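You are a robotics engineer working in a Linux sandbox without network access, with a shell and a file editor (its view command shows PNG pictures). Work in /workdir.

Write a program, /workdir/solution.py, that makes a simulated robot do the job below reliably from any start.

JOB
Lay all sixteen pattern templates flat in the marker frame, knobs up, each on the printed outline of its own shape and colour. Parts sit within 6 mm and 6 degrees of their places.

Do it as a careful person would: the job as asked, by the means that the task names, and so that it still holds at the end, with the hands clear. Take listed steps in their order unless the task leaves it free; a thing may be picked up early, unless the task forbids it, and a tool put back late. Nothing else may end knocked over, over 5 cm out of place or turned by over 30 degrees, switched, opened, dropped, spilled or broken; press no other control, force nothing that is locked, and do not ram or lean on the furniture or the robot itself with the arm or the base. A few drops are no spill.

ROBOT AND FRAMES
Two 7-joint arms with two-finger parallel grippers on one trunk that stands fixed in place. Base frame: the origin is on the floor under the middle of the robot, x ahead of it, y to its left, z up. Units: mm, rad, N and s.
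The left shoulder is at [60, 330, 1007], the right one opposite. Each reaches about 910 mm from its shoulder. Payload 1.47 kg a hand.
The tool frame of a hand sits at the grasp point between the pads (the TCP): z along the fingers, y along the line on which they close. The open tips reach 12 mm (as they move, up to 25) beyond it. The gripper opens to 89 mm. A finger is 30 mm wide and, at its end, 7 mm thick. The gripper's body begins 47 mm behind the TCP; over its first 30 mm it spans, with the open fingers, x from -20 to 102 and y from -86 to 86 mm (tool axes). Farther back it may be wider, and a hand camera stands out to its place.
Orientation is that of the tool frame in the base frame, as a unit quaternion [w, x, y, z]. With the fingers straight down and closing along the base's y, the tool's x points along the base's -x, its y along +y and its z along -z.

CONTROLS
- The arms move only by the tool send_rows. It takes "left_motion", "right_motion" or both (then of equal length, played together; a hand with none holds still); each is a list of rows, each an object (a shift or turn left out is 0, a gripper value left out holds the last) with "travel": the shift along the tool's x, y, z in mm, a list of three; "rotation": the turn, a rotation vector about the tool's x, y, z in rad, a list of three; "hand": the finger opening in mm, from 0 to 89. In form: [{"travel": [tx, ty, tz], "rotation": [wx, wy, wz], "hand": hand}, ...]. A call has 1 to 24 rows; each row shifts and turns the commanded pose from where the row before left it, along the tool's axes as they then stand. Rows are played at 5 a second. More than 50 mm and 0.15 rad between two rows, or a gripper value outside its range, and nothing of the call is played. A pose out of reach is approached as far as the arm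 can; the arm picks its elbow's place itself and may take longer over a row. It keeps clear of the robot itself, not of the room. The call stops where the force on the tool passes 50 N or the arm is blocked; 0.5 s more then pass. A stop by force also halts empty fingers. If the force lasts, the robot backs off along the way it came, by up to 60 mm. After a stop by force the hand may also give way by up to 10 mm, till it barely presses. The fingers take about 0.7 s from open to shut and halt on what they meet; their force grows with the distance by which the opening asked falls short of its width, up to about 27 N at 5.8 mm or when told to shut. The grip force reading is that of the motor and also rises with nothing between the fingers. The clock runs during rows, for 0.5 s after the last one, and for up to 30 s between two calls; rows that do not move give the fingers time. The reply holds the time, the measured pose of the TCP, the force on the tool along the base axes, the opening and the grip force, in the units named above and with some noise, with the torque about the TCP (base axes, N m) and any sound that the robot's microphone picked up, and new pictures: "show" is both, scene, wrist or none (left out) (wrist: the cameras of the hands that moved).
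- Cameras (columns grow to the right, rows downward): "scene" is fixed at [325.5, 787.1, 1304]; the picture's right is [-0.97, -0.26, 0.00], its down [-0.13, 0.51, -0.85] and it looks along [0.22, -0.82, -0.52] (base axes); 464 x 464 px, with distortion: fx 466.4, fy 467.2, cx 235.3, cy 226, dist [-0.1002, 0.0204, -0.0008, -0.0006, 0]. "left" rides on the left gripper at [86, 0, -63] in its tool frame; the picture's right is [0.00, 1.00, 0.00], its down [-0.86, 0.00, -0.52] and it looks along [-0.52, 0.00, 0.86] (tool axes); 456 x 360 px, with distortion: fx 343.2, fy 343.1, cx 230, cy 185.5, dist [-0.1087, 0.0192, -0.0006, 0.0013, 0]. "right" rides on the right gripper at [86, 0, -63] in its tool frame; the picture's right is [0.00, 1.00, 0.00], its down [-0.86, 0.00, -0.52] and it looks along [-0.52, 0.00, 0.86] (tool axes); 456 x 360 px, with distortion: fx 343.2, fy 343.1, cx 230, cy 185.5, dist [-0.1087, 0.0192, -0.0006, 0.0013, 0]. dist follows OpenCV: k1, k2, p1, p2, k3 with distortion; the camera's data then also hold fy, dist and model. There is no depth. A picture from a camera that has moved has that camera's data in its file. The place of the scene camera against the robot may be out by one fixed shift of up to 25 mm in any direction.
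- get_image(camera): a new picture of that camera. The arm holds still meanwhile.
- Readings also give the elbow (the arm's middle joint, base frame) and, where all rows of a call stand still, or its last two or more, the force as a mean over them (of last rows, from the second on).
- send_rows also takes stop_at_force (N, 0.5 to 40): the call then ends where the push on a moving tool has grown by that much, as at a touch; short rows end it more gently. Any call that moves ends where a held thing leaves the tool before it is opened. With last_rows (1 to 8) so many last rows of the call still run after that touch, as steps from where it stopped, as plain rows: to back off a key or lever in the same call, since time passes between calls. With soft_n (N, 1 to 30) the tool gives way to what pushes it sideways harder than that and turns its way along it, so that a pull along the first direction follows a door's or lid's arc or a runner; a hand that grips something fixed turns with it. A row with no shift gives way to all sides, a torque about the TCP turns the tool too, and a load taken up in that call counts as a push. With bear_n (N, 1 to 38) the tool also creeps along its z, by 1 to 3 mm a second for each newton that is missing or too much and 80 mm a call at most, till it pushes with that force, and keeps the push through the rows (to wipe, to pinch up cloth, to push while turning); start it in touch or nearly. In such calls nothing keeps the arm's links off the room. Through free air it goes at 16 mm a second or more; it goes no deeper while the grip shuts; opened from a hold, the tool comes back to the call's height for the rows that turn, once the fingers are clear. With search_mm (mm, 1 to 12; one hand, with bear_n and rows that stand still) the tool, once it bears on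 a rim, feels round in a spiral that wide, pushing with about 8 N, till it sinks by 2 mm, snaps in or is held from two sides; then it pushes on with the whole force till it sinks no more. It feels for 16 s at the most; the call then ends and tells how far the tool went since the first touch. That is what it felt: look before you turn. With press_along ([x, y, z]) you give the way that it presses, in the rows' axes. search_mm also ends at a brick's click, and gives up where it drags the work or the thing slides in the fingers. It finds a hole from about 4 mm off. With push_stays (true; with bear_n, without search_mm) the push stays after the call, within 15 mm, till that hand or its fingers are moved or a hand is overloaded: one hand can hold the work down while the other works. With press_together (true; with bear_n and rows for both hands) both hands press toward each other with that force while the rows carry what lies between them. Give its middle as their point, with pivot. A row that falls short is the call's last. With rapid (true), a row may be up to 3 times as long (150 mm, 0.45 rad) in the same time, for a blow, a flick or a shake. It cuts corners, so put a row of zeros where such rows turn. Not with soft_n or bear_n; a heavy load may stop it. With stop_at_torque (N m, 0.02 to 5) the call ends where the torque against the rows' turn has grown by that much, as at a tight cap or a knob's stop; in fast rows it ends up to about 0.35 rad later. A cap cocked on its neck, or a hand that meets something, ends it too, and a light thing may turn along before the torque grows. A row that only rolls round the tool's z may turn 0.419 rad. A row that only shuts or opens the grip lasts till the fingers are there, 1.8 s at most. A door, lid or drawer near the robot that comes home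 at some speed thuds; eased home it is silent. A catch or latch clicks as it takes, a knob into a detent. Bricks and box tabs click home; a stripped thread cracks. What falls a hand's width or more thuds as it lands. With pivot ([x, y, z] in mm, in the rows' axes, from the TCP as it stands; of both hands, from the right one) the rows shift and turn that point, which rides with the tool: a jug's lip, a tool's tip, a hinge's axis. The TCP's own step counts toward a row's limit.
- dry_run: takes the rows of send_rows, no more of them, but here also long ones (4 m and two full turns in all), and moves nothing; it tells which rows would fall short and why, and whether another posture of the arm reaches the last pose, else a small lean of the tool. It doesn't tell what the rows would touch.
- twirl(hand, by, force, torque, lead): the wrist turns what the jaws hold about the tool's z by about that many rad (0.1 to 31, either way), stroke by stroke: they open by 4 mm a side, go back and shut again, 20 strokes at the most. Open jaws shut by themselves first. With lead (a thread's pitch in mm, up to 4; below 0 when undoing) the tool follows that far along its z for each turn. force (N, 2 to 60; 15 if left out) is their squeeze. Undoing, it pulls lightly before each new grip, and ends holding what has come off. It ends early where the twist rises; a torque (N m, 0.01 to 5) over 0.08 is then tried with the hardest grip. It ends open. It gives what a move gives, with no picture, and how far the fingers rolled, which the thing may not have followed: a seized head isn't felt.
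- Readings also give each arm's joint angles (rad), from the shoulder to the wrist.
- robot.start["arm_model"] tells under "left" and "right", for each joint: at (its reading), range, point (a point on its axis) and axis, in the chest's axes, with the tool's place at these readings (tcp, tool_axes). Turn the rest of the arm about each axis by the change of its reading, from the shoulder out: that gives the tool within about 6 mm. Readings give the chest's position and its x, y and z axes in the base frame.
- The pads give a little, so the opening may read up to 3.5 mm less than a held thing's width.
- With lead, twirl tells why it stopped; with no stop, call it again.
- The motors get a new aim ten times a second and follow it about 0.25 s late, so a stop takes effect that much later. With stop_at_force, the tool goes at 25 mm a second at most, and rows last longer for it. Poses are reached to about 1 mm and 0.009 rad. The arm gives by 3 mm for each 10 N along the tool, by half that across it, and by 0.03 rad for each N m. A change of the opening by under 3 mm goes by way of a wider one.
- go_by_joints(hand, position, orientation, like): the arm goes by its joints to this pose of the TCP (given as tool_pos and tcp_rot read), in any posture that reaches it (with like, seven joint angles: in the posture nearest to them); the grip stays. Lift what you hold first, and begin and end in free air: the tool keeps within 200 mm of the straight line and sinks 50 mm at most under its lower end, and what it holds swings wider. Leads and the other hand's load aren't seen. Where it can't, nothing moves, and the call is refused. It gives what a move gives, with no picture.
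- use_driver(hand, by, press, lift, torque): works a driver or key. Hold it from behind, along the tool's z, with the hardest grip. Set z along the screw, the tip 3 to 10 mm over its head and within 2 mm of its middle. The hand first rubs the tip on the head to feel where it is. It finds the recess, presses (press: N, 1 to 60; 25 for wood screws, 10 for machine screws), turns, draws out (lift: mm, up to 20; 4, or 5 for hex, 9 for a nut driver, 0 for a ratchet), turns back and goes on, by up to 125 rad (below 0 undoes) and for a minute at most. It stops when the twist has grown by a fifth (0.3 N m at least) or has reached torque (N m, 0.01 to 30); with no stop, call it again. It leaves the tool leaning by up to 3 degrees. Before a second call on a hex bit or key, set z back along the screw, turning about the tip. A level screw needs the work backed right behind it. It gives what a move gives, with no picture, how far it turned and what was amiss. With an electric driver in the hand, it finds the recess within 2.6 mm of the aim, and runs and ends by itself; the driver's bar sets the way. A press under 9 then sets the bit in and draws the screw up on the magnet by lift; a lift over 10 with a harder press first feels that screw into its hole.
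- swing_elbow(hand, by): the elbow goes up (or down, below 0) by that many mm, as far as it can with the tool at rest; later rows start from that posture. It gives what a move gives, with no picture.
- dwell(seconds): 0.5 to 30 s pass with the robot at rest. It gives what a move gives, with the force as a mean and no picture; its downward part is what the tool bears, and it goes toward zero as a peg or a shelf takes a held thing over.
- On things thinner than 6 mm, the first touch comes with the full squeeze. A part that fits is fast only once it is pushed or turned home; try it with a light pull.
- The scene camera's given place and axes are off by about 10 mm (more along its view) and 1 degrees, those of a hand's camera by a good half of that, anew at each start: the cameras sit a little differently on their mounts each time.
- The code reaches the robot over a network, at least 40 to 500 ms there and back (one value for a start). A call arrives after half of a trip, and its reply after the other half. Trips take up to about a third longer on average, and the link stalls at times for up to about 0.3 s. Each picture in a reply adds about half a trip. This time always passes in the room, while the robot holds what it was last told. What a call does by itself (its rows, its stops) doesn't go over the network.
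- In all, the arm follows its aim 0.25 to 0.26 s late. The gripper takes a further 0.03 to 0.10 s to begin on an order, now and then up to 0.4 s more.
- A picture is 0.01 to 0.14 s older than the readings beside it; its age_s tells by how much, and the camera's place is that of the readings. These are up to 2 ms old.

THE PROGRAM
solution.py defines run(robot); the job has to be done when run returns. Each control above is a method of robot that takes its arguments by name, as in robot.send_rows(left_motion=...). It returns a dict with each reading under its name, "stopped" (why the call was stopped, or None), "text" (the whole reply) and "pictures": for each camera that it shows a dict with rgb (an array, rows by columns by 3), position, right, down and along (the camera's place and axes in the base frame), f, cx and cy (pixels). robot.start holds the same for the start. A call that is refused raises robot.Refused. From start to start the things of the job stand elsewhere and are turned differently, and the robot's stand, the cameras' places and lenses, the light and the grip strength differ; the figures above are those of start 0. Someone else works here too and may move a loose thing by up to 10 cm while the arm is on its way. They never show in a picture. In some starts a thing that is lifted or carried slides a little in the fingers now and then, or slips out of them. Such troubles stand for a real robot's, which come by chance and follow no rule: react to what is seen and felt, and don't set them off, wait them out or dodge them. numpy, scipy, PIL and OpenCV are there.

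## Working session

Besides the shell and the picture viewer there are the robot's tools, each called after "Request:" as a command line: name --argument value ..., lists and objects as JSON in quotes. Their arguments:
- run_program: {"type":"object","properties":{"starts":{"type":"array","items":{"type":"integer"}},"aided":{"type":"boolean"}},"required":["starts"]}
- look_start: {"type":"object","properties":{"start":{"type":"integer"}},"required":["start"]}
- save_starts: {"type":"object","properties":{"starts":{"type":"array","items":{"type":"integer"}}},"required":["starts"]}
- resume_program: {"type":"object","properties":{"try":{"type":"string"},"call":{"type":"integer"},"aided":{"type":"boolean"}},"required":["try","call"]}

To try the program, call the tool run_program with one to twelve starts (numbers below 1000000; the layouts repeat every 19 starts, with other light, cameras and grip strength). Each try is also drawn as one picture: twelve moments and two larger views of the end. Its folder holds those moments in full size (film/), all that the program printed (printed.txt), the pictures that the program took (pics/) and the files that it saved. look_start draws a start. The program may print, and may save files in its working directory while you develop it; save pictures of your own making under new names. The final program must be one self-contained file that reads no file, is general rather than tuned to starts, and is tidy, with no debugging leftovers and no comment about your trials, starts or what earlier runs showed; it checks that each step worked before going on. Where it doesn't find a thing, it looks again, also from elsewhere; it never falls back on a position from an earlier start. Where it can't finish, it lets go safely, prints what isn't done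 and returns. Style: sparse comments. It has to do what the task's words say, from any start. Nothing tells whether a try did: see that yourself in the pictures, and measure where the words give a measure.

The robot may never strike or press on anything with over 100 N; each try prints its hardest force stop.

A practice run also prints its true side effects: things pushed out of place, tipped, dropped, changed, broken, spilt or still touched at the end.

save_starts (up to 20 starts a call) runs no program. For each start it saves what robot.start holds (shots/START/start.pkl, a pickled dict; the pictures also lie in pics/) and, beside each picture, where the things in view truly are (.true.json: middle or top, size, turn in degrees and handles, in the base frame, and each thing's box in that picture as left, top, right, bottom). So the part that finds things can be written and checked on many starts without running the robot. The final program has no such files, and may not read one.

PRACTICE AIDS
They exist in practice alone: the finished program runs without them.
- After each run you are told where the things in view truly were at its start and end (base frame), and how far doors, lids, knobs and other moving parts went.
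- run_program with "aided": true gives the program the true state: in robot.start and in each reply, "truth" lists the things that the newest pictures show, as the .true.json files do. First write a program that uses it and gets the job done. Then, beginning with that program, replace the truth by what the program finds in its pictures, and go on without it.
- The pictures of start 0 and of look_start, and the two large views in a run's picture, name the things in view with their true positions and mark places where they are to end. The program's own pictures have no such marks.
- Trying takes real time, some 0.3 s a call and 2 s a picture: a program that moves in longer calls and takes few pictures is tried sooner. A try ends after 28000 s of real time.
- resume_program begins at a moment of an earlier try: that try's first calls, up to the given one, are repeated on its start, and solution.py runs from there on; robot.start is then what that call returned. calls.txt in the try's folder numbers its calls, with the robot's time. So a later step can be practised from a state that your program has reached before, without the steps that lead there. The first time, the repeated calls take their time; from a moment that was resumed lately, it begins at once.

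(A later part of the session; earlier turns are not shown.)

```bash
cd /workdir; ls runs/003_start12 runs/003_start12/pics | head -30; cut -c1-220 runs/003_start12/printed.txt | head -75
```

```text
runs/003_start12:
calls.txt
film
film.png
log.pkl
pics
printed.txt
solution.py

runs/003_start12/pics:
000_left.json
000_left.png
000_right.json
000_right.png
000_scene.json
000_scene.png
004_left.json
004_left.png
008_left.json
008_left.png
010_left.json
010_left.png
011_left.json
011_left.png
013_left.json
013_left.png
014_left.json
014_left.png
016_left.json
016_left.png
J right t 3.7 err [-0.1  0.3 -0.1] [-0.0019 -0.0011 -0.0005] q [0.29, -1.054, -0.524, 2.819, -0.545, 0.845, 0.164]
t: 3.7
left_tool_pos: [459.5, 52.9, 991.8]
left_tcp_rot: [0.0, 0.0, 1.0, 0.0]
left_wrist_force: [-0.7, 0.7, 0.0]
left_wrist_torque: [-0.02, 0.0, 0.0]
left_finger_gap: 88.9
left_gripper_force: 0.0
left_joint angles: [0.466, 0.04, 0.143, 1.923, -0.007, 1.178, -2.531]
left_elbow: [114.3, 296.1, 1295.3]
right_tool_pos: [379.9, -399.7, 999.9]
right_tcp_rot: [0.001, 0.969, 0.0, 0.248]
right_wrist_force: [0.5, 0.5, 0.3]
right_wrist_torque: [0.04, 0.02, 0.03]
right_finger_gap: 88.9
right_gripper_force: 0.0
right_joint angles: [0.29, -1.054, -0.524, 2.819, -0.545, 0.845, 0.164]
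right_elbow: [-156.6, -419.8, 1191.4]
chest position: [-0.0, 0.1, 1006.8]
chest axes: [[1.0, 0.0, 0.0], [0.0, 1.0, 0.0], [0.0, 0.0, 1.0]]
J left t 6.8 err [ 0.2  0.1 -0.5] [ 0.0006 -0.0028  0.004 ] q [-0.393, -1.094, 0.686, 2.751, 0.859, 0.962, -0.541]
left t 7.7 err [ 0.1  0.  -0.2] [ 0.003  -0.0032  0.0026] q [-0.393, -1.094, 0.684, 2.751, 0.859, 0.962, -0.543] F [0.3, -0.1, 0.2] gap 88.9 0.0
t: 7.7
left_tool_pos: [380.1, 200.0, 999.8]
left_tcp_rot: [0.035, 0.958, -0.144, 0.246]
left_wrist_force: [0.3, -0.1, 0.2]
left_mean force: [-0.05, 0.24, -0.16]
left_wrist_torque: [-0.01, 0.01, 0.01]
left_finger_gap: 88.9
left_gripper_force: 0.0
left_joint angles: [-0.393, -1.094, 0.684, 2.751, 0.859, 0.962, -0.543]
left_elbow: [-151.6, 207.5, 1179.9]
right_tool_pos: [379.8, -399.8, 1000.0]
right_tcp_rot: [0.0, 0.969, 0.0, 0.248]
right_wrist_force: [-0.4, -0.3, 0.1]
right_mean force: [0.12, 0.05, 0.13]
right_wrist_torque: [-0.02, -0.03, -0.03]
right_finger_gap: 88.9
right_gripper_force: 0.0
right_joint angles: [0.29, -1.054, -0.524, 2.819, -0.543, 0.845, 0.164]
right_elbow: [-156.6, -419.8, 1191.4]
left joints allow a turn about the tool's z of: [4.014, -3.84]
chest position: [-0.0, 0.1, 1006.8]
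chest axes: [[1.0, 0.0, 0.0], [0.0, 1.0, 0.0], [0.0, 0.0, 1.0]]
left t 8.7 err [ 0.1  0.  -0.2] [ 0.003  -0.0032  0.0026] q [-0.393, -1.094, 0.684, 2.751, 0.859, 0.962, -0.543] F [-0.4, -0.3, -0.1] gap 88.9 0.1
left t 9.5 err [ 0.1  0.  -0.2] [ 0.003  -0.0032  0.0026] q [-0.393, -1.094, 0.684, 2.751, 0.859, 0.962, -0.543] F [-0.5, 0.0, 0.3] gap 88.9 0.0
left t 10.4 err [ 0.1  0.  -0.2] [ 0.003  -0.0032  0.0026] q [-0.393, -1.094, 0.684, 2.751, 0.859, 0.962, -0.543] F [0.4, -0.1, 0.1] gap 88.9 0.2
left t 12.7 err [-1.49 -0.75  1.32] [-0.0049  0.0017 -0.0025] q [-0.702, -0.625, 1.286, 2.297, 0.942, 0.642, -0.497] F [0.2, -0.3, -1.3] gap 88.9 0.1
left t 14.8 err [ 0.45 -0.9  -0.68] [-0.0025  0.0026  0.0014] q [-0.871, -0.967, 1.513, 2.21, 0.942, 0.733, 0.182] F [0.5, 0.7, 0.0] gap 88.9 0.1
left t 18.2 err [ 0.42 -0.94  0.82] [-0.0039  0.0032  0.0023] q [-1.428, -0.185, 1.857, 2.168, 0.922, 0.798, -1.559] F [0.6, -1.2, -0.2] gap 88.9 0.0
left t 20.8 err [-0.45 -0.22  0.69] [-0.0029  0.0051  0.0008] q [-1.473, -0.688, 1.852, 1.756, 0.796, 1.103, -0.539] F [-0.1, -0.5, 0.5] gap 88.9 0.0
left t 23.2 err [-1.19  0.59 -1.22] [ 0.0025  0.0016 -0.0014] q [-0.443, -0.449, 1.211, 2.588, 2.208, 0.302, -1.887] F [-1.0, -0.3, 0.2] gap 88.9 0.0
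left t 25.4 err [-0.75 -0.48  0.81] [-0.0041  0.0008 -0.0053] q [-1.648, -0.253, 2.555, 2.347, 2.231, -0.288, -1.527] F [0.1, 0.4, 0.2] gap 88.9 0.0
left t 27.1 err [ 0.35 -0.68  0.71] [-0.0038  0.0008  0.001 ] q [-2.32, -0.396, 3.026, 2.019, 2.402, -0.344, -1.932] F [0.2, -0.9, 0.6] gap 88.9 0.2
left t 28.9 err [-0.65 -1.18 -0.39] [-0.0024  0.0007  0.0034] q [-2.173, -0.585, 2.988, 1.712, 2.587, -0.482, -2.007] F [-0.1, 0.2, -1.1] gap 88.9 0.0
left t 30.7 err [ 0.25 -0.88  0.41] [-0.0038  0.0008  0.001 ] q [-1.798, -0.445, 2.784, 2.004, 2.501, -0.433, -1.719] F [-0.2, -0.3, -0.4] gap 88.9 0.0
left t 32.4 err [ 0.31 -0.65 -1.39] [-0.0002 -0.0016  0.0028] q [-1.934, -0.578, 2.985, 1.742, 2.532, -0.496, -1.901] F [-0.6, 0.1, -0.7] gap 88.9 0.1
left t 34.2 err [ 0.21 -0.75 -1.99] [-0.0002 -0.0016  0.0028] q [-2.194, -0.744, 3.074, 1.419, 2.688, -0.559, -2.241] F [-0.2, -0.6, -0.2] gap 88.9 0.1
left t 35.6 err [  4.9  -62.41 -42.57] [-0.1856 -0.1379  0.9093] q [-2.323, -0.658, 3.079, 1.463, 3.037, -0.55, -2.95] F [-0.2, 0.3, 0.6] gap 88.9 0.0
left t 38.9 err [ 21.13 -60.57 -40.7 ] [-0.1274 -0.1511  0.2897] q [-2.189, -1.312, 2.817, 0.368, 3.04, -1.339, -1.388] F [0.2, 0.4, 0.0] gap 88.9 0.1
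left t 42.2 err [-81.89 -66.6  -87.48] [-0.1313 -0.1498  0.2931] q [-1.255, 0.398, 2.176, 2.772, 1.651, -0.881, -0.703] F [0.2, -0.2, -0.5] gap 88.9 0.1
left t 44.5 err [-105.79  -71.4  -102.48] [-0.1289 -0.1498  0.2917] q [-1.906, 0.55, 2.574, 3.012, 1.569, -0.731, -0.805] F [0.0, 0.0, -0.4] gap 88.9 0.1
STOP stopped in row 7 (left hand): the force on the tool passed its limit at 50 N (the readings are from after the stop); the commanded pose is now the measured one
left t 47.1 err [-81.32 -50.1  -76.9 ] [-0.1159 -0.1302  0.3006] q [-2.32, -0.459, 2.62, 2.777, 0.227, -0.693, 0.541] F [-0.3, -0.9, 2.7] gap 88.9 0.6
STOP stopped in row 3 (left hand): the force on the tool passed its limit at 67 N (the readings are from after the stop); the commanded pose is now the measured one
left t 48.5 err [ 22.6  -18.2  -41.79] [-0.066  -0.2262  0.2906] q [-2.084, -0.496, 2.564, 2.82, 0.393, -0.709, 0.557] F [0.1, 0.4, 1.3] gap 88.9 0.1
left t 50.2 err [ 47.2  -32.   -42.39] [-0.0516 -0.2485  0.2991] q [-1.705, -0.517, 2.59, 2.848, 0.805, -0.651, 0.546] F [16.8, 14.5, 27.8] gap 89.3 1.4
left t 52.0 err [  21.54 -140.7   -70.29] [-0.0994 -0.2357  0.2982] q [-2.168, -0.538, 2.747, 3.094, 0.4, -1.047, 0.717] F [7.7, -6.1, 9.6] gap 86.5 0.1
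left t 54.1 err [ -1.26 -80.7  -42.89] [-0.0883 -0.2248  0.3033] q [-2.515, -0.457, 2.459, 2.733, -0.148, -0.712, 0.597] F [-0.3, -0.4, -0.4] gap 88.7 0.0
left t 56.1 err [   1.2 -106.9  -62.5] [-0.0911 -0.2294  0.2985] q [-1.613, 0.309, 2.566, 2.716, 1.784, -0.853, -0.806] F [0.4, 0.2, -0.8] gap 88.7 0.1
right t 59.2 err [-1.69  0.55 -1.08] [-0.0021 -0.0002 -0.0014] q [0.843, -0.195, -0.197, 2.405, -0.26, 0.4, 0.326] F [0.1, -0.1, 0.0] gap 88.9 0.0
right t 61.4 err [ 0.75 -0.3  -0.98] [-0.0033  0.0026 -0.003 ] q [0.73, -0.016, 0.031, 2.288, -0.709, 0.579, 1.307] F [0.2, 0.7, -0.9] gap 88.9 0.1
right t 64.7 err [ 0.42 -0.06 -0.38] [ 0.0036 -0.0011  0.0024] q [0.826, 0.03, -0.384, 2.218, 0.737, 0.7, -1.484] F [0.6, 0.7, 0.3] gap 88.9 0.1
right t 67.3 err [-0.35 -0.28 -0.51] [-0.0022  0.0011  0.0005] q [1.096, 0.283, -0.518, 1.854, 0.201, 0.876, -0.206] F [-0.3, -0.1, -0.5] gap 88.9 0.1
right t 69.7 err [ 1.31  0.21 -0.32] [-0.0023  0.0036  0.0042] q [1.265, -0.169, -0.724, 2.883, -0.094, -0.473, -0.099] F [0.1, 0.5, 0.5] gap 88.9 0.1
```

View /workdir/runs/003_start12/film.png

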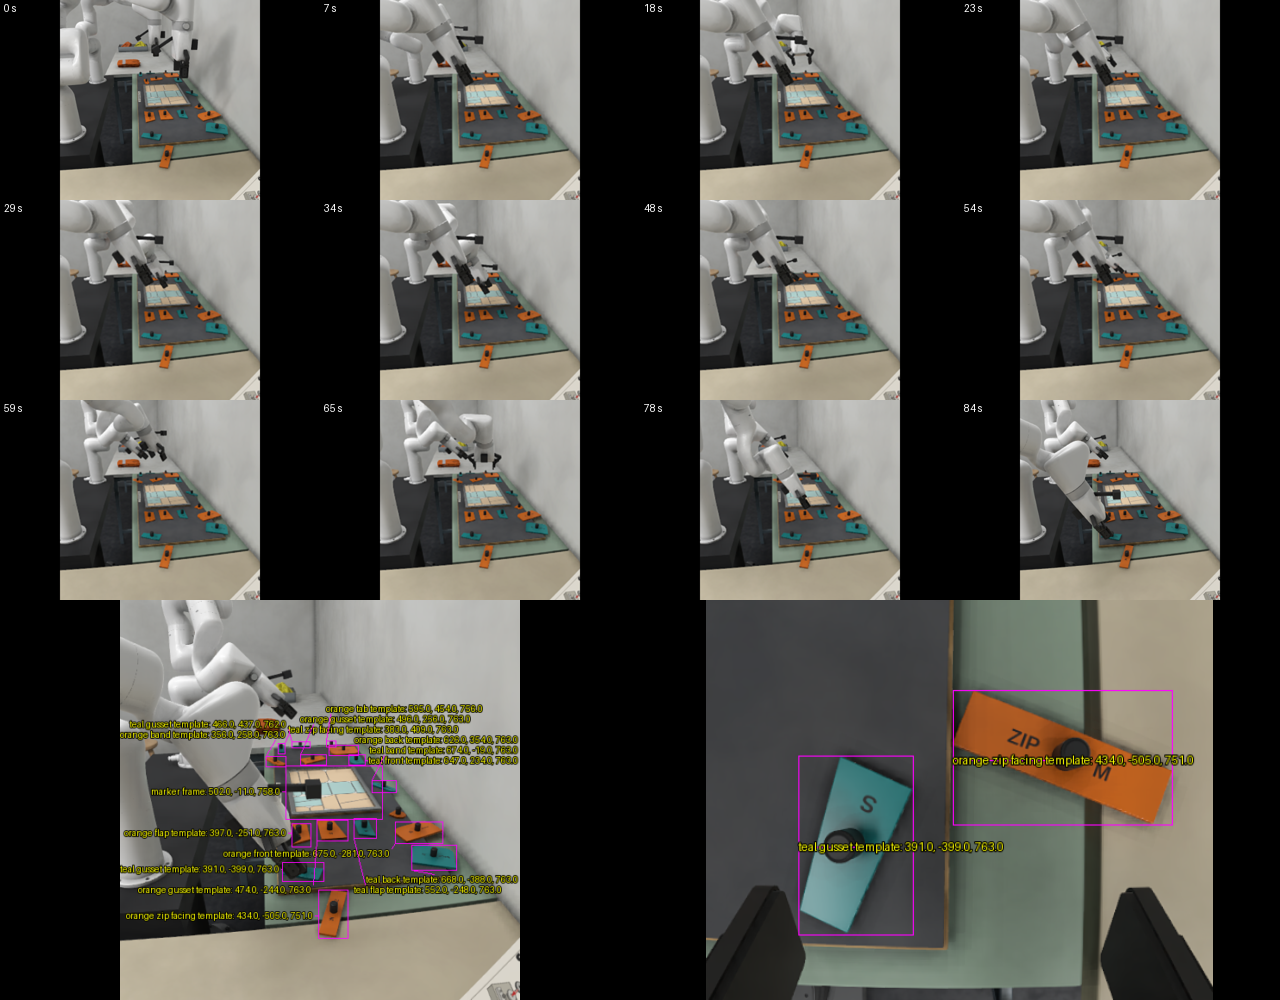

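```bash
cd /workdir; cat > tools.py <<'E'
import pickle,cv2,numpy as np
def sheet(ims,path,cols=4,scale=1.0,labels=None):
    ims=[cv2.resize(np.ascontiguousarray(i),None,fx=scale,fy=scale,interpolation=cv2.INTER_CUBIC if scale>1 else cv2.INTER_AREA) if scale!=1 else i.copy() for i in ims]
    H=max(i.shape[0] for i in ims);W=max(i.shape[1] for i in ims)
    rows=(len(ims)+cols-1)//cols
    out=np.zeros((rows*H,cols*W,3),np.uint8)
    for j,im in enumerate(ims):
        im=np.ascontiguousarray(im)
        cv2.putText(im,str(labels[j] if labels else j),(4,16),0,0.55,(255,0,255),2)
        out[(j//cols)*H:(j//cols)*H+im.shape[0],(j%cols)*W:(j%cols)*W+im.shape[1]]=im
    cv2.imwrite(path,out[...,::-1])
E
python3 -c "
from tools import *
d=pickle.load(open('runs/003_start12/log.pkl','rb'))
L=d['log']
for i in [17,18]:
    r=L[i]['reply']; print(i,[k for k in r.keys()]); print('\n'.join(l for l in r['text'].split('\n') if not l.startswith(('right','chest'))))
    print(r['stopped'])
idx=[i for i,e in enumerate(L) if e['reply'].get('pictures')]
print(idx)
idx=[i for i in idx if 6<=i<=17 or i>=27][:24]
sheet([list(L[i]['reply']['pictures'].values())[0]['rgb'] for i in idx],'v/a.png',5,0.65,idx)
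print({k:v for k,v in L[6]['reply']['pictures']['left'].items() if k!='rgb'})
"; head -20 runs/003_start12/calls.txt | cut -c1-200
```

```text
17 ['stopped', 'text', 't', 'left_tool_pos', 'left_tcp_rot', 'left_wrist_force', 'left_wrist_torque', 'left_finger_gap', 'left_gripper_force', 'left_joint angles', 'left_elbow', 'left hand out of reach, approached as far as the arm can', 'right_tool_pos', 'right_tcp_rot', 'right_wrist_force', 'right_wrist_torque', 'right_finger_gap', 'right_gripper_force', 'right_joint angles', 'right_elbow', "left joints allow a turn about the tool's z of", 'chest position', 'chest axes', 'pictures']
t: 35.6
left_tool_pos: [508.9, -65.9, 841.6]
left_tcp_rot: [0.058, 0.918, -0.316, 0.232]
left_wrist_force: [-0.2, 0.3, 0.6]
left_wrist_torque: [0.02, 0.01, 0.02]
left_finger_gap: 88.9
left_gripper_force: 0.0
left_joint angles: [-2.323, -0.658, 3.079, 1.463, 3.037, -0.55, -2.95]
left_elbow: [213.5, 169.5, 1208.5]
left hand out of reach, approached as far as the arm can: row 3 (row 3: joint 3, 5 at its end (1 is at the shoulder); short by 6.0 mm and 0.07 rad)
left joints allow a turn about the tool's z of: [0.0, -5.934]
None
18 ['stopped', 'text', 't', 'left_tool_pos', 'left_tcp_rot', 'left_wrist_force', 'left_wrist_torque', 'left_finger_gap', 'left_gripper_force', 'left_joint angles', 'left_elbow', 'left hand out of reach, approached as far as the arm can', 'right_tool_pos', 'right_tcp_rot', 'right_wrist_force', 'right_wrist_torque', 'right_finger_gap', 'right_gripper_force', 'right_joint angles', 'right_elbow', "left joints allow a turn about the tool's z of", 'chest position', 'chest axes', 'pictures']
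t: 38.9
left_tool_pos: [510.7, -77.9, 842.5]
left_tcp_rot: [0.011, 0.89, 0.402, 0.214]
left_wrist_force: [0.2, 0.4, 0.0]
left_wrist_torque: [-0.01, -0.03, 0.02]
left_finger_gap: 88.9
left_gripper_force: 0.1
left_joint angles: [-2.189, -1.312, 2.817, 0.368, 3.04, -1.339, -1.388]
left_elbow: [243.6, 99.9, 1032.9]
left hand out of reach, approached as far as the arm can: row 13 (row 13: the arm is stretched; short by 2.0 mm and 0.105 rad)
left joints allow a turn about the tool's z of: [1.745, -4.363]
None
[2, 6, 7, 8, 9, 10, 11, 12, 13, 14, 15, 16, 17, 18, 19, 20, 21, 22, 23, 24, 25, 27, 28, 29, 30, 31, 32, 33, 34, 35, 36, 37]
{'position': array([ 503. ,  -10. , 1087.5]), 'right': array([-0.5042, -0.8636,  0.0041]), 'down': array([-0.8636,  0.5042,  0.0025]), 'along': array([-0.0043, -0.0023, -1.    ]), 'f': 343.2, 'cx': 230.0, 'cy': 185.5, 'fy': 343.1, 'dist': array([-0.1087,  0.0192, -0.0006,  0.0013,  0.    ]), 'model': 'radial', 'age_s': 0.111}
1 3.7 s go_by_joints
2 6.8 s go_by_joints
3 7.7 s send_rows
4 8.7 s send_rows
5 9.5 s send_rows
6 10.4 s send_rows
7 12.7 s send_rows
8 14.8 s send_rows
9 18.2 s send_rows
10 20.8 s send_rows
11 23.2 s send_rows
12 25.4 s send_rows
13 27.1 s send_rows
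14 28.9 s send_rows
15 30.7 s send_rows
16 32.4 s send_rows
17 34.2 s send_rows
18 35.6 s send_rows
19 38.9 s send_rows
20 42.2 s send_rows
```

View /workdir/v/a.png

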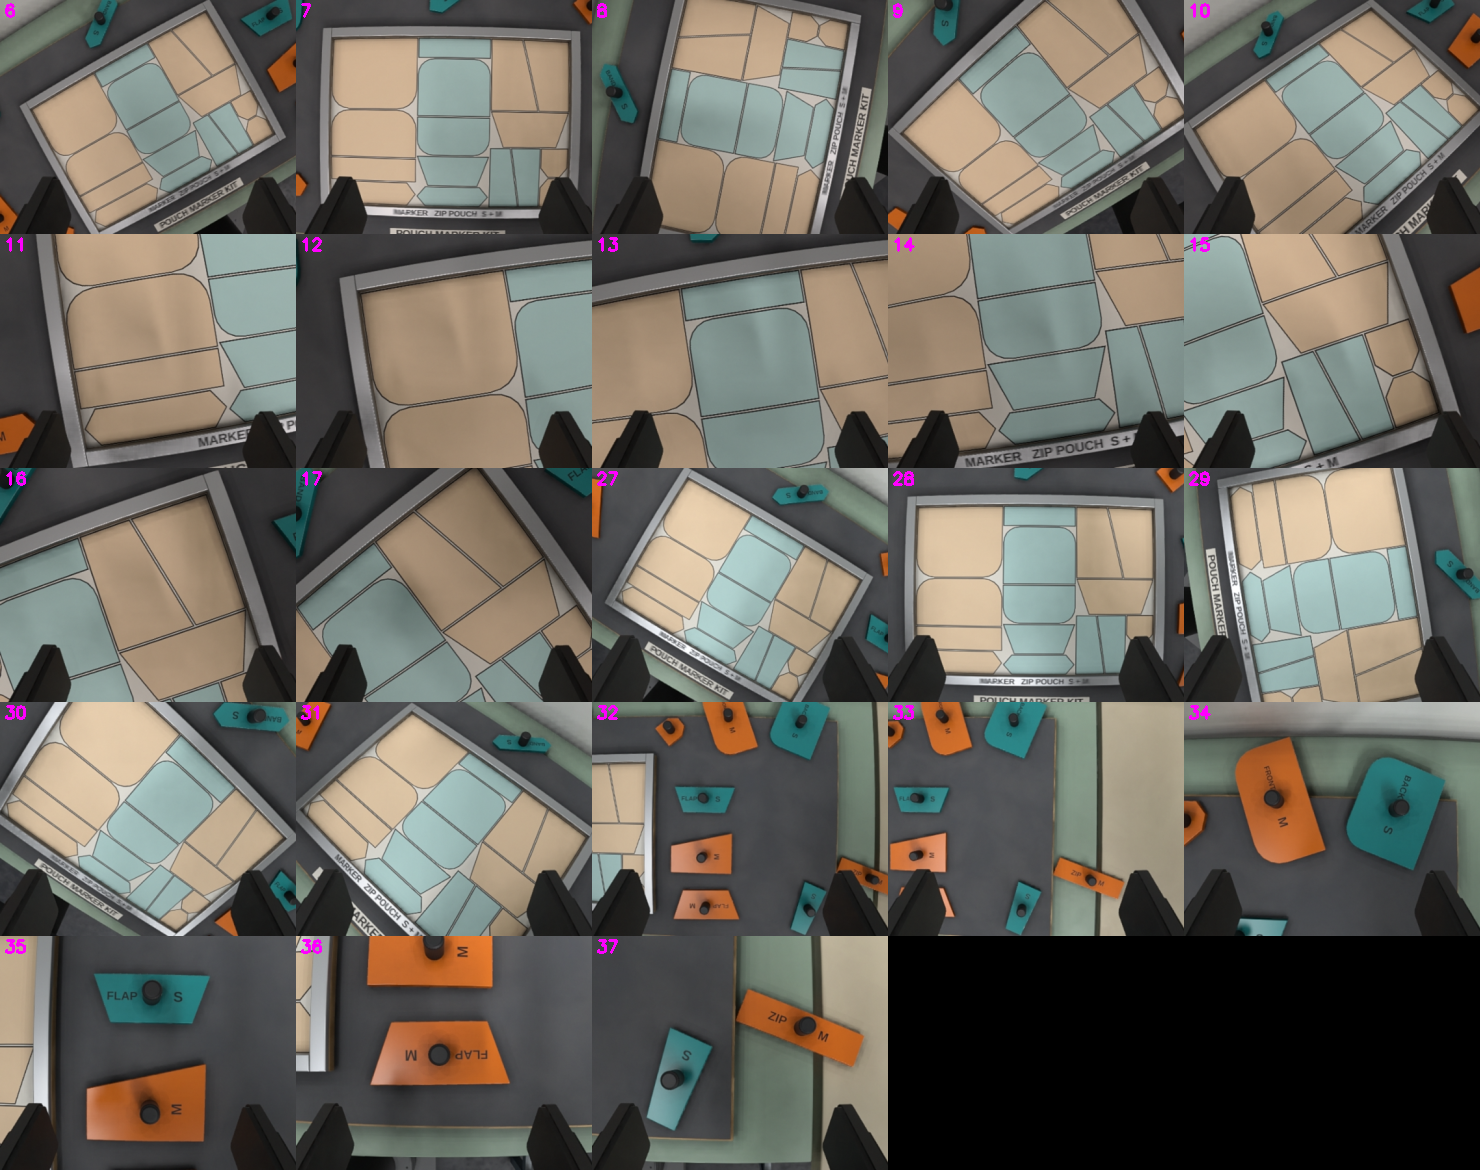

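```bash
cd /workdir; cat >> tools.py <<'E'
from scipy.spatial.transform import Rotation as Rot
def quatR(q): return Rot.from_quat([q[1],q[2],q[3],q[0]]).as_matrix()
def proj(pic,P,R=None,c=None):
    if R is None:
        R=np.column_stack([pic['right'],pic['down'],pic['along']]);c=pic['position']
    X=(P-c)@R
    x=X[...,0]/X[...,2];y=X[...,1]/X[...,2]
    k1,k2,p1,p2,k3=pic['dist'];r2=x*x+y*y;k=1+k1*r2+k2*r2*r2
    xd=x*k+2*p1*x*y+p2*(r2+2*x*x);yd=y*k+p1*(r2+2*y*y)+2*p2*x*y
    return np.stack([pic['f']*xd+pic['cx'],pic['fy']*yd+pic['cy']],-1)
E
python3 -c "
from tools import *
d=pickle.load(open('runs/003_start12/log.pkl','rb'))
L=d['log']
pic=L[7]['reply']['pictures']['left']
s=4
u,v=np.meshgrid(np.arange(-175*s,175*s)/s,-np.arange(-130*s,130*s)/s)
a=np.radians(-91)
P=np.stack([504+u*np.cos(a)-v*np.sin(a),-9+u*np.sin(a)+v*np.cos(a),0*u+756],-1)
m=proj(pic,P).astype(np.float32)
im=cv2.remap(pic['rgb'],m[...,0],m[...,1],cv2.INTER_CUBIC)
cv2.imwrite('v/a.png',im[...,::-1])
ims=[list(L[i]['reply']['pictures'].values())[0]['rgb'] for i in (15,35)]
sheet([ims[0][60:280,190:420],ims[1][30:250,120:350]],'v/b.png',2,3.2)
"
```

```text
(no output)
```

View /workdir/v/a.png

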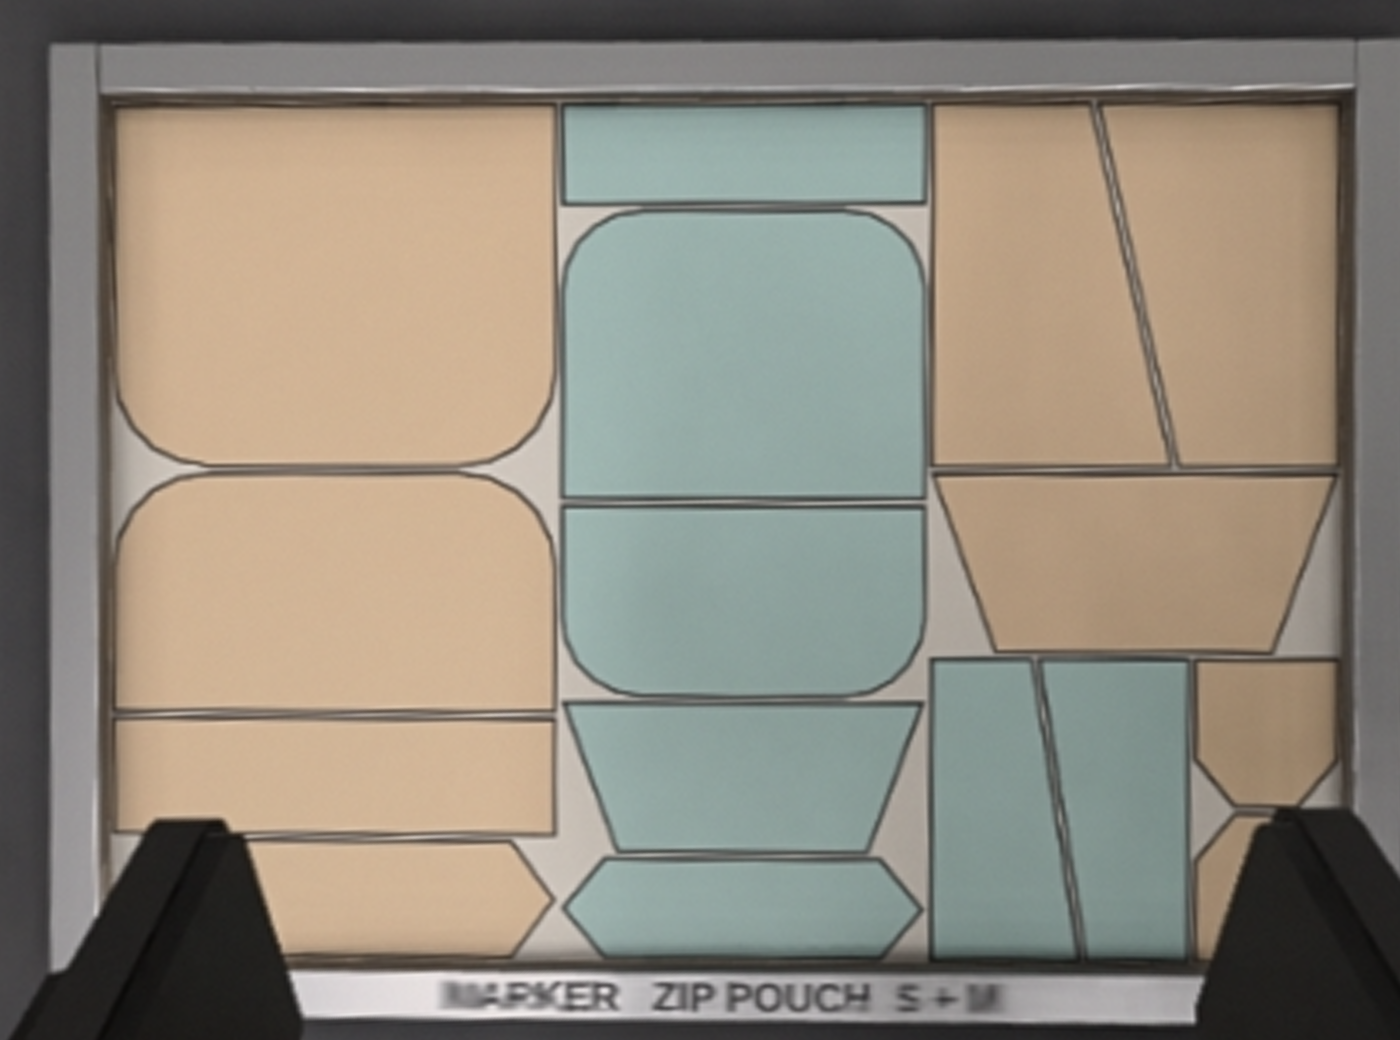

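View /workdir/v/b.png

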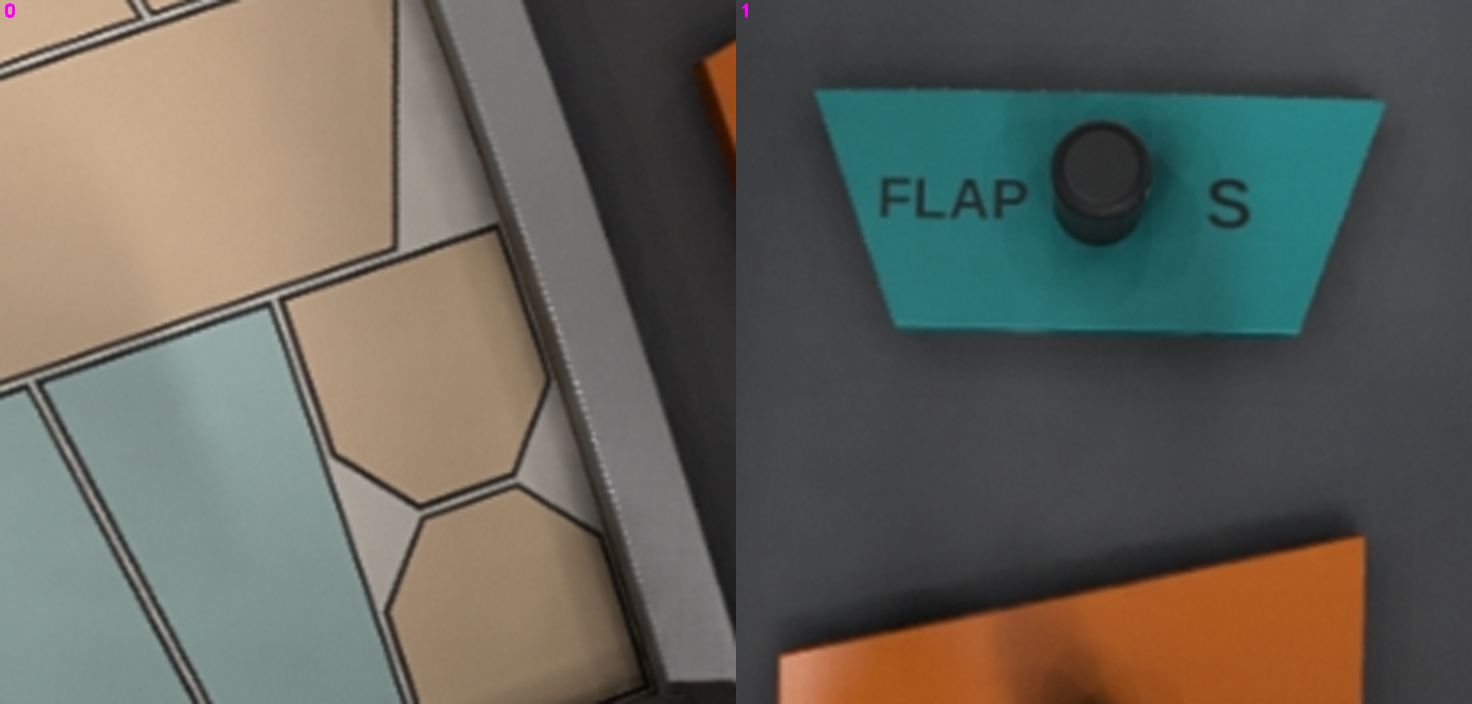

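```bash
cd /workdir; cat > model.py <<'E'
import numpy as np, cv2
from scipy.ndimage import gaussian_filter1d
from scipy.spatial.transform import Rotation as Rot
def rounded(x0,y0,x1,y1,r,top,n=6):
    a=np.linspace(0,np.pi/2,n+1)
    p=[(x0,y0),(x1,y0)]+[(x1-r+r*np.cos(t),y1-r+r*np.sin(t)) for t in a]+[(x0+r-r*np.sin(t),y1-r+r*np.cos(t)) for t in a]
    p=np.array(p,float)
    if not top: p=np.array([x0+x1,y0+y1])-p
    return p
def inset(p,d):
    p=np.asarray(p,float)
    e=np.roll(p,-1,0)-p;e/=np.linalg.norm(e,axis=1)[:,None]
    n=np.stack([-e[:,1],e[:,0]],1);m=np.roll(n,1,0)
    return p+d*(n+m)/(1+(n*m).sum(1))[:,None]
def band(x0,y0,x1,y1,k):
    m=(y0+y1)/2
    return [(x0+k,y0),(x1-k,y0),(x1,m),(x1-k,y1),(x0+k,y1),(x0,m)]
def rect(x0,y0,x1,y1): return [(x0,y0),(x1,y0),(x1,y1),(x0,y1)]
CELLS=[('o back',rounded(-150,15,-40,105,25,False)),('o front',rounded(-150,-45,-40,15,22,True)),('o zip',rect(-150,-75,-40,-45)),('o band',band(-150,-105,-40,-75,11)),
('t zip',rect(-40,79,50,105)),('t back',rounded(-40,7,50,79,20,True)),('t front',rounded(-40,-41,50,7,18,False)),('t flap',[(-26,-79),(36,-79),(50,-41),(-40,-41)]),('t band',band(-40,-105,50,-79,11)),
('o gusset',[(50,15),(110,15),(90,105),(50,105)]),('o gusset',[(110,15),(150,15),(150,105),(90,105)]),('o flap',[(66,-30),(134,-30),(150,15),(50,15)]),
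('t gusset',[(50,-105),(88,-105),(76,-30),(50,-30)]),('t gusset',[(88,-105),(114,-105),(114,-30),(76,-30)]),
('o tab',[(124,-67.5),(140,-67.5),(150,-55.5),(150,-30),(114,-30),(114,-55.5)]),('o tab',[(114,-105),(150,-105),(150,-79.5),(140,-67.5),(124,-67.5),(114,-79.5)])]
CELLS=[(n,np.array(p,float)) for n,p in CELLS]
E
cat > ba1.py <<'E'
from tools import *
from model import *
import sys
from scipy.optimize import least_squares
d=pickle.load(open('runs/003_start12/log.pkl','rb'));L=d['log']
S=10
def texture(i0=0.5,i1=1.3):
    im=np.full((2300,3200),190,np.uint8)
    for n,p in CELLS:
        for dd,val in((i0,60),(i1,175 if n[0]=='o' else 160)):
            q=(inset(p,dd)+[160,115])*S
            cv2.fillPoly(im,[np.round(q*16).astype(np.int32)],val,cv2.LINE_8,4)
    return im.astype(np.float32)
T=texture()
pts=[];nrm=[];eid=[]
for ci,(n,p) in enumerate(CELLS):
    q=inset(p,0.9)
    for k in range(len(q)):
        a,b=q[k],q[(k+1)%len(q)];l=np.linalg.norm(b-a);e=(b-a)/l
        m=max(1,int((l-3)/2.5))
        for t in (np.linspace(2,l-2,m) if m>1 else [l/2]):
            x=a+e*t
            if abs(x[0])>147 or abs(x[1])>102: continue
            pts.append(x);nrm.append([e[1],-e[0]]);eid.append((ci,k))
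pts=np.array(pts);nrm=np.array(nrm);eid=np.array(eid)
ts=np.arange(-40,41)*0.1
def P3(x): return np.concatenate([x,np.zeros(x.shape[:-1]+(1,))],-1)
G=pts[:,None]+nrm[:,None]*ts[None,:,None]
M=cv2.remap(T,((G[...,0]+160)*S).astype(np.float32),((G[...,1]+115)*S).astype(np.float32),cv2.INTER_LINEAR)
def measure(pic,R,c,rng):
    g=pic['rgb'].astype(np.float32).mean(2)
    mmpx=np.linalg.norm(c)/343 if False else c[2]/343
    sig=max(0.7*mmpx,rng/3)
    Mb=gaussian_filter1d(M,sig/0.1,axis=1,mode='nearest')
    tt=np.arange(-40-int(rng*10),41+int(rng*10))*0.1
    tan=np.stack([-nrm[:,1],nrm[:,0]],1)
    I=0
    for o in(-0.8,0,0.8):
        uv=proj(pic,P3(pts[:,None]+tan[:,None]*o+nrm[:,None]*tt[None,:,None]),R,c).astype(np.float32)
        I=I+cv2.remap(g,uv[...,0],uv[...,1],cv2.INTER_CUBIC,borderValue=0)/3
    ok=I.min(1)>35
    if rng/3>0.7*mmpx: I=gaussian_filter1d(I,np.sqrt(sig**2-(0.7*mmpx)**2)/0.1,axis=1,mode='nearest')
    B=np.linalg.qr(np.stack([ts*0+1,ts],1))[0]
    Mb=Mb-Mb@B@B.T;Mb/=np.linalg.norm(Mb,axis=1,keepdims=True)
    W=np.lib.stride_tricks.sliding_window_view(I,81,axis=1)
    W=W-W@B@B.T
    cc=(W*Mb[:,None]).sum(2)/(np.linalg.norm(W,axis=2)+1e-6)
    k=cc.argmax(1);ok&=(k>0)&(k<cc.shape[1]-1);k=np.clip(k,1,cc.shape[1]-2);i=np.arange(len(k))
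    a,b,e=cc[i,k-1],cc[i,k],cc[i,k+1]
    off=(k-int(rng*10)+0.5*(a-e)/np.minimum(a-2*b+e,-1e-9))*0.1
    ok&=b>0.75
    return off,ok,b
def fit(pic,R,c):
    for rng in(9,5,2.5,1.2,1.0):
        off,ok,b=measure(pic,R,c,rng)
        if rng>3: ok=ok|((b>0.5)&(abs(off)<rng))
        q=P3(pts+nrm*off[:,None])[ok];uv=proj(pic,q,R,c)
        tn=proj(pic,q+P3(np.stack([-nrm[:,1],nrm[:,0]],1)[ok])*.1,R,c)-uv
        tn/=np.linalg.norm(tn,axis=1,keepdims=True);n2=np.stack([-tn[:,1],tn[:,0]],1)
        f=lambda x:((proj(pic,P3(pts[ok]),Rot.from_rotvec(x[:3]/200).as_matrix()@R,c+x[3:])-uv)*n2).sum(1)
        r=least_squares(f,np.zeros(6),loss='cauchy',f_scale=rng/4)
        R=Rot.from_rotvec(r.x[:3]/200).as_matrix()@R;c=c+r.x[3:]
    off,ok,b=measure(pic,R,c,1.5)
    return R,c,off,ok,r.fun
out={}
allo=[]
for i in list(range(6,18))+list(range(27,32)):
    h=L[i]['hand'];pic=L[i]['reply']['pictures'][h]
    a,o=(np.radians(-91),np.array([509,-9,751.])) if h=='left' else (np.radians(-90),np.array([502,-11,756.]))
    F=Rot.from_rotvec([0,0,a]).as_matrix()
    best=None
    R0=np.column_stack([pic['right'],pic['down'],pic['along']]);u,_,vt=np.linalg.svd(R0);R0=u@vt
    for dx,dy,dz in[(0,0,0),(0,-6,0),(-5,0,4),(5,0,0),(0,6,0),(-5,-5,4)]:
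        R,c,off,ok,res=fit(pic,F.T@R0,F.T@(pic['position']-o-[dx,dy,dz]))
        sc=(abs(off[ok])<0.3).sum()
        if best is None or sc>best[0]: best=(sc,R,c,off,ok,res)
        if sc>0.9*ok.sum() and sc>80: break
    sc,R,c,off,ok,res=best
    Fm=R0@R.T;om=pic['position']-Fm@c
    print(i,ok.sum(),sc,'med px',np.round(np.median(abs(res)),3),'frame',np.round(om,2),np.round(Rot.from_matrix(Fm).as_euler('xyz',degrees=True),2))
    out[i]=(R,c,R0,pic['position'],h)
    if c[2]<230: allo.append(np.where(ok,off,np.nan))
pickle.dump(out,open('ba1.pkl','wb'))
A=np.array(allo)
import warnings;warnings.simplefilter('ignore')
m=np.nanmedian(A,0)
for ci,(n,p) in enumerate(CELLS):
    s=n+': '
    for k in range(len(p)):
        v=m[(eid[:,0]==ci)&(eid[:,1]==k)]
        if len(v)>=4: s+=f'[{np.nanmean(v[:len(v)//3+1]):.2f} {np.nanmean(v[-len(v)//3:]):.2f}] '
        elif len(v): s+=f'{np.nanmean(v):.2f} '
    print(s)
E
time python3 ba1.py
```

```text
6 1042 1013 med px 0.061 frame [498.92 -13.26 763.09] [ -0.18  -0.59 -91.06]
7 1009 985 med px 0.073 frame [501.21 -14.33 763.01] [  0.13  -0.62 -91.09]
8 1014 992 med px 0.072 frame [497.88  -8.37 762.99] [ -0.6   -0.18 -91.04]
9 1040 1017 med px 0.05 frame [499.6  -12.56 763.54] [ -0.25  -0.6  -90.86]
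10 1006 988 med px 0.043 frame [497.58 -11.67 762.35] [ -0.24  -0.52 -91.26]
11 435 418 med px 0.028 frame [499.34 -12.79 763.94] [ 5.000e-02 -7.100e-01 -9.107e+01]
12 221 209 med px 0.023 frame [499.66 -12.44 763.82] [  0.1   -0.61 -91.06]
13 400 386 med px 0.041 frame [500.16 -12.43 762.98] [ 8.000e-02 -5.900e-01 -9.109e+01]
14 646 627 med px 0.035 frame [500.42 -13.21 763.05] [ 6.000e-02 -6.300e-01 -9.108e+01]
15 556 547 med px 0.039 frame [500.   -12.35 761.8 ] [-7.000e-02 -6.400e-01 -9.108e+01]
16 360 358 med px 0.041 frame [500.09 -12.1  761.9 ] [ -0.1   -0.66 -91.1 ]
17 484 479 med px 0.035 frame [499.71 -10.84 762.85] [ -0.28  -0.65 -91.01]
27 1043 1018 med px 0.059 frame [498.76  -6.58 764.46] [ -0.66   0.49 -90.58]
28 987 960 med px 0.084 frame [501.99  -6.61 764.55] [ -0.36   0.78 -90.59]
29 1012 988 med px 0.067 frame [496.8   -9.87 764.58] [ -0.75  -0.18 -90.62]
30 1044 1017 med px 0.049 frame [499.57  -6.5  763.75] [ -0.59   0.26 -90.84]
31 969 944 med px 0.043 frame [498.57  -8.21 764.66] [ -0.76   0.41 -90.35]
o back: 0.55 0.53 0.22 0.21 [0.03 0.04] 0.22 0.20 0.52 0.58 0.23 0.02 [0.01 0.00] 
o front: [0.01 0.03] [0.03 0.01] -0.21 -0.52 -0.66 -0.69 -0.75 -0.22 [-0.03 -0.02] -0.18 -0.71 -0.62 -0.63 
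o zip: [0.02 0.02] [0.02 0.04] [-0.01 0.00] 
o band: [-0.04 -0.03] [-0.08 -0.03] [-0.01 -0.01] [0.01 -0.00] 0.03 
t zip: [0.01 -0.00] [0.04 0.03] [0.01 0.01] 
t back: [-0.01 -0.01] [0.03 0.05] 0.00 -0.03 0.08 0.02 -0.01 -0.06 [0.02 0.01] -0.04 0.02 0.10 0.05 -0.04 -0.00 [-0.01 0.02] 
t front: [0.02 0.02] [0.23 -0.01] -0.19 -0.51 -0.75 -0.77 -0.56 -0.26 [0.01 0.01] -0.23 -0.53 -0.84 -0.84 -0.34 -0.31 [0.06 0.06] 
t flap: [0.01 0.00] [0.06 0.03] [0.08 0.10] [0.04 0.12] 
t band: [-0.03 0.01] [-0.03 -0.03] [-0.00 0.00] [-0.01 -0.02] [0.03 -0.01] 
o gusset: [0.04 0.04] [0.00 -0.04] [-0.02 -0.04] 
o gusset: [0.03 0.03] [0.05 0.02] 
o flap: [0.00 0.02] [-0.00 -0.01] [-0.01 -0.02] [0.03 0.07] 
t gusset: [-0.01 -0.01] [0.02 0.01] [-0.01 0.03] 
t gusset: [0.06 0.08] [0.01 0.01] [0.02 0.00] 
o tab: [0.00 0.00] -0.07 [0.01 -0.01] [-0.07 -0.05] [-0.05 -0.05] 
o tab: -0.08 [0.02 0.01] [-0.05 -0.05] [-0.05 -0.05] 
real	0m15.146s
user	0m13.050s
sys	0m2.784s
```

```bash
cd /workdir; sed -i 's/-40,105,25,False/-40,105,24,False/; s/-40,15,22,True/-40,15,24,True/; s/50,7,18,False/50,7,20,False/' model.py; python3 ba1.py | grep -E 'back|front'; cat > he.py <<'E'
from tools import *
from scipy.optimize import least_squares
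out=pickle.load(open('ba1.pkl','rb'));L=pickle.load(open('runs/003_start12/log.pkl','rb'))['log']
for h in('left','right'):
    V=[(i,v) for i,v in out.items() if v[4]==h]
    def f(x):
        F=Rot.from_euler('xyz',[0,0,x[8+1]]).as_matrix();o=x[6:9];dR=Rot.from_rotvec(x[:3]).as_matrix()
        r=[]
        for i,(R,c,R0,c0,_) in V:
            Rc=R0@dR;cc=c0+R0@x[3:6]
            e=Rot.from_matrix(Rc@(F@R).T).as_rotvec()
            look=c+R[:,2]*(-c[2]/R[2,2])
            X=R.T@(look-c)
            r.append(np.r_[cc+Rc@X-(F@look+o),e*100])
        return np.array(r)
    r=least_squares(lambda x:f(x).ravel(),np.r_[np.zeros(6),504,-9,760,-1.58])
    print(h,np.round(r.x,4),np.degrees(r.x[-1]));print(np.round(f(r.x),2))
    for i,(R,c,R0,c0,_) in V:
        rep=L[i]['reply'];Rt=quatR(rep[h+'_tcp_rot']);
        print(i,np.round(Rt.T@(c0-rep[h+'_tool_pos']),2),np.round(Rot.from_matrix(Rt.T@R0).as_rotvec(),4))
E
python3 he.py
```

```text
o back: 0.13 0.13 -0.11 0.01 [0.04 0.04] -0.00 -0.09 0.12 0.13 -0.03 -0.03 [0.02 0.00] 
o front: [0.02 0.03] [-0.03 0.02] -0.05 -0.02 0.16 0.14 -0.08 0.05 [-0.03 -0.02] 0.04 -0.03 0.16 0.14 
t back: [-0.01 -0.01] [0.03 0.05] 0.00 -0.03 0.08 0.02 -0.01 -0.06 [0.02 0.01] -0.05 0.02 0.09 0.05 -0.04 -0.01 [-0.01 0.01] 
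t front: [0.02 0.02] [0.04 -0.01] -0.04 -0.04 0.06 0.04 -0.05 -0.08 [0.02 0.01] -0.08 -0.06 -0.02 0.04 -0.03 0.00 [0.07 0.06] 
left [-2.800000e-03 -1.080000e-02 -6.100000e-03 -1.911300e+00 -2.770600e+00
  2.939200e+00  5.031070e+02 -9.527000e+00  7.600802e+02 -1.583500e+00] -90.73007661188042
[[ 0.14 -0.02  0.06  0.08  0.05  0.01]
 [ 0.13  0.02 -0.02  0.03  0.08 -0.04]
 [-0.11  0.   -0.05  0.18  0.06  0.05]
 [ 0.23  0.14 -0.02  0.09 -0.11 -0.06]
 [-0.19 -0.29  0.11 -0.08  0.13 -0.01]
 [-0.3   0.18 -0.22 -0.09  0.    0.01]
 [ 0.03  0.03  0.02  0.18  0.01 -0.02]
 [-0.03  0.    0.01  0.07 -0.   -0.02]
 [ 0.23 -0.22 -0.02  0.02  0.   -0.01]
 [-0.22  0.07 -0.16 -0.01  0.04 -0.  ]
 [-0.18 -0.25 -0.19 -0.05  0.08 -0.05]
 [ 0.27  0.32  0.5  -0.07  0.04  0.06]]
6 [ 85.81   0.36 -63.3 ] [-0.4267 -0.4271  1.5309]
7 [ 85.3    0.1  -63.43] [-0.4256 -0.4265  1.5325]
8 [ 85.9    0.78 -62.79] [-0.4264 -0.4268  1.5318]
9 [ 85.76   0.32 -63.32] [-0.4246 -0.4262  1.5314]
10 [ 85.91   0.34 -63.64] [-0.4276 -0.4258  1.5312]
11 [ 8.542e+01 -4.000e-02 -6.359e+01] [-0.425  -0.4264  1.5309]
12 [ 8.544e+01  7.000e-02 -6.347e+01] [-0.4246 -0.4265  1.5308]
13 [ 85.46   0.15 -63.69] [-0.4257 -0.4252  1.5329]
14 [ 85.71   0.43 -63.41] [-0.4241 -0.4264  1.5307]
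15 [ 8.567e+01  2.000e-02 -6.360e+01] [-0.4249 -0.425   1.53  ]
16 [ 8.545e+01 -4.000e-02 -6.349e+01] [-0.4253 -0.4249  1.5302]
17 [ 85.72   0.36 -63.29] [-0.4258 -0.4269  1.5302]
right [ 5.700000e-03  1.330000e-02 -5.800000e-03  9.899000e-01  2.295700e+00
  2.813100e+00  5.012778e+02 -1.136110e+01  7.616453e+02 -1.575400e+00] -90.26540636724667
[[-0.28 -0.03  0.01  0.02  0.01  0.03]
 [-0.05  0.13  0.09  0.05  0.06  0.01]
 [-0.04 -0.05  0.08  0.05 -0.09 -0.04]
 [-0.04  0.2  -0.27  0.04 -0.07  0.02]
 [ 0.41 -0.25  0.09  0.01 -0.05 -0.02]]
27 [ 86.13  -0.45 -65.07] [-0.4255 -0.4241  1.5303]
28 [ 86.14   0.11 -65.03] [-0.4244 -0.4255  1.5299]
29 [ 86.44  -0.78 -64.79] [-0.4263 -0.4251  1.5311]
30 [ 8.546e+01 -4.000e-02 -6.471e+01] [-0.4252 -0.4256  1.5314]
31 [ 86.98  -0.35 -64.72] [-0.4278 -0.4225  1.5314]
```

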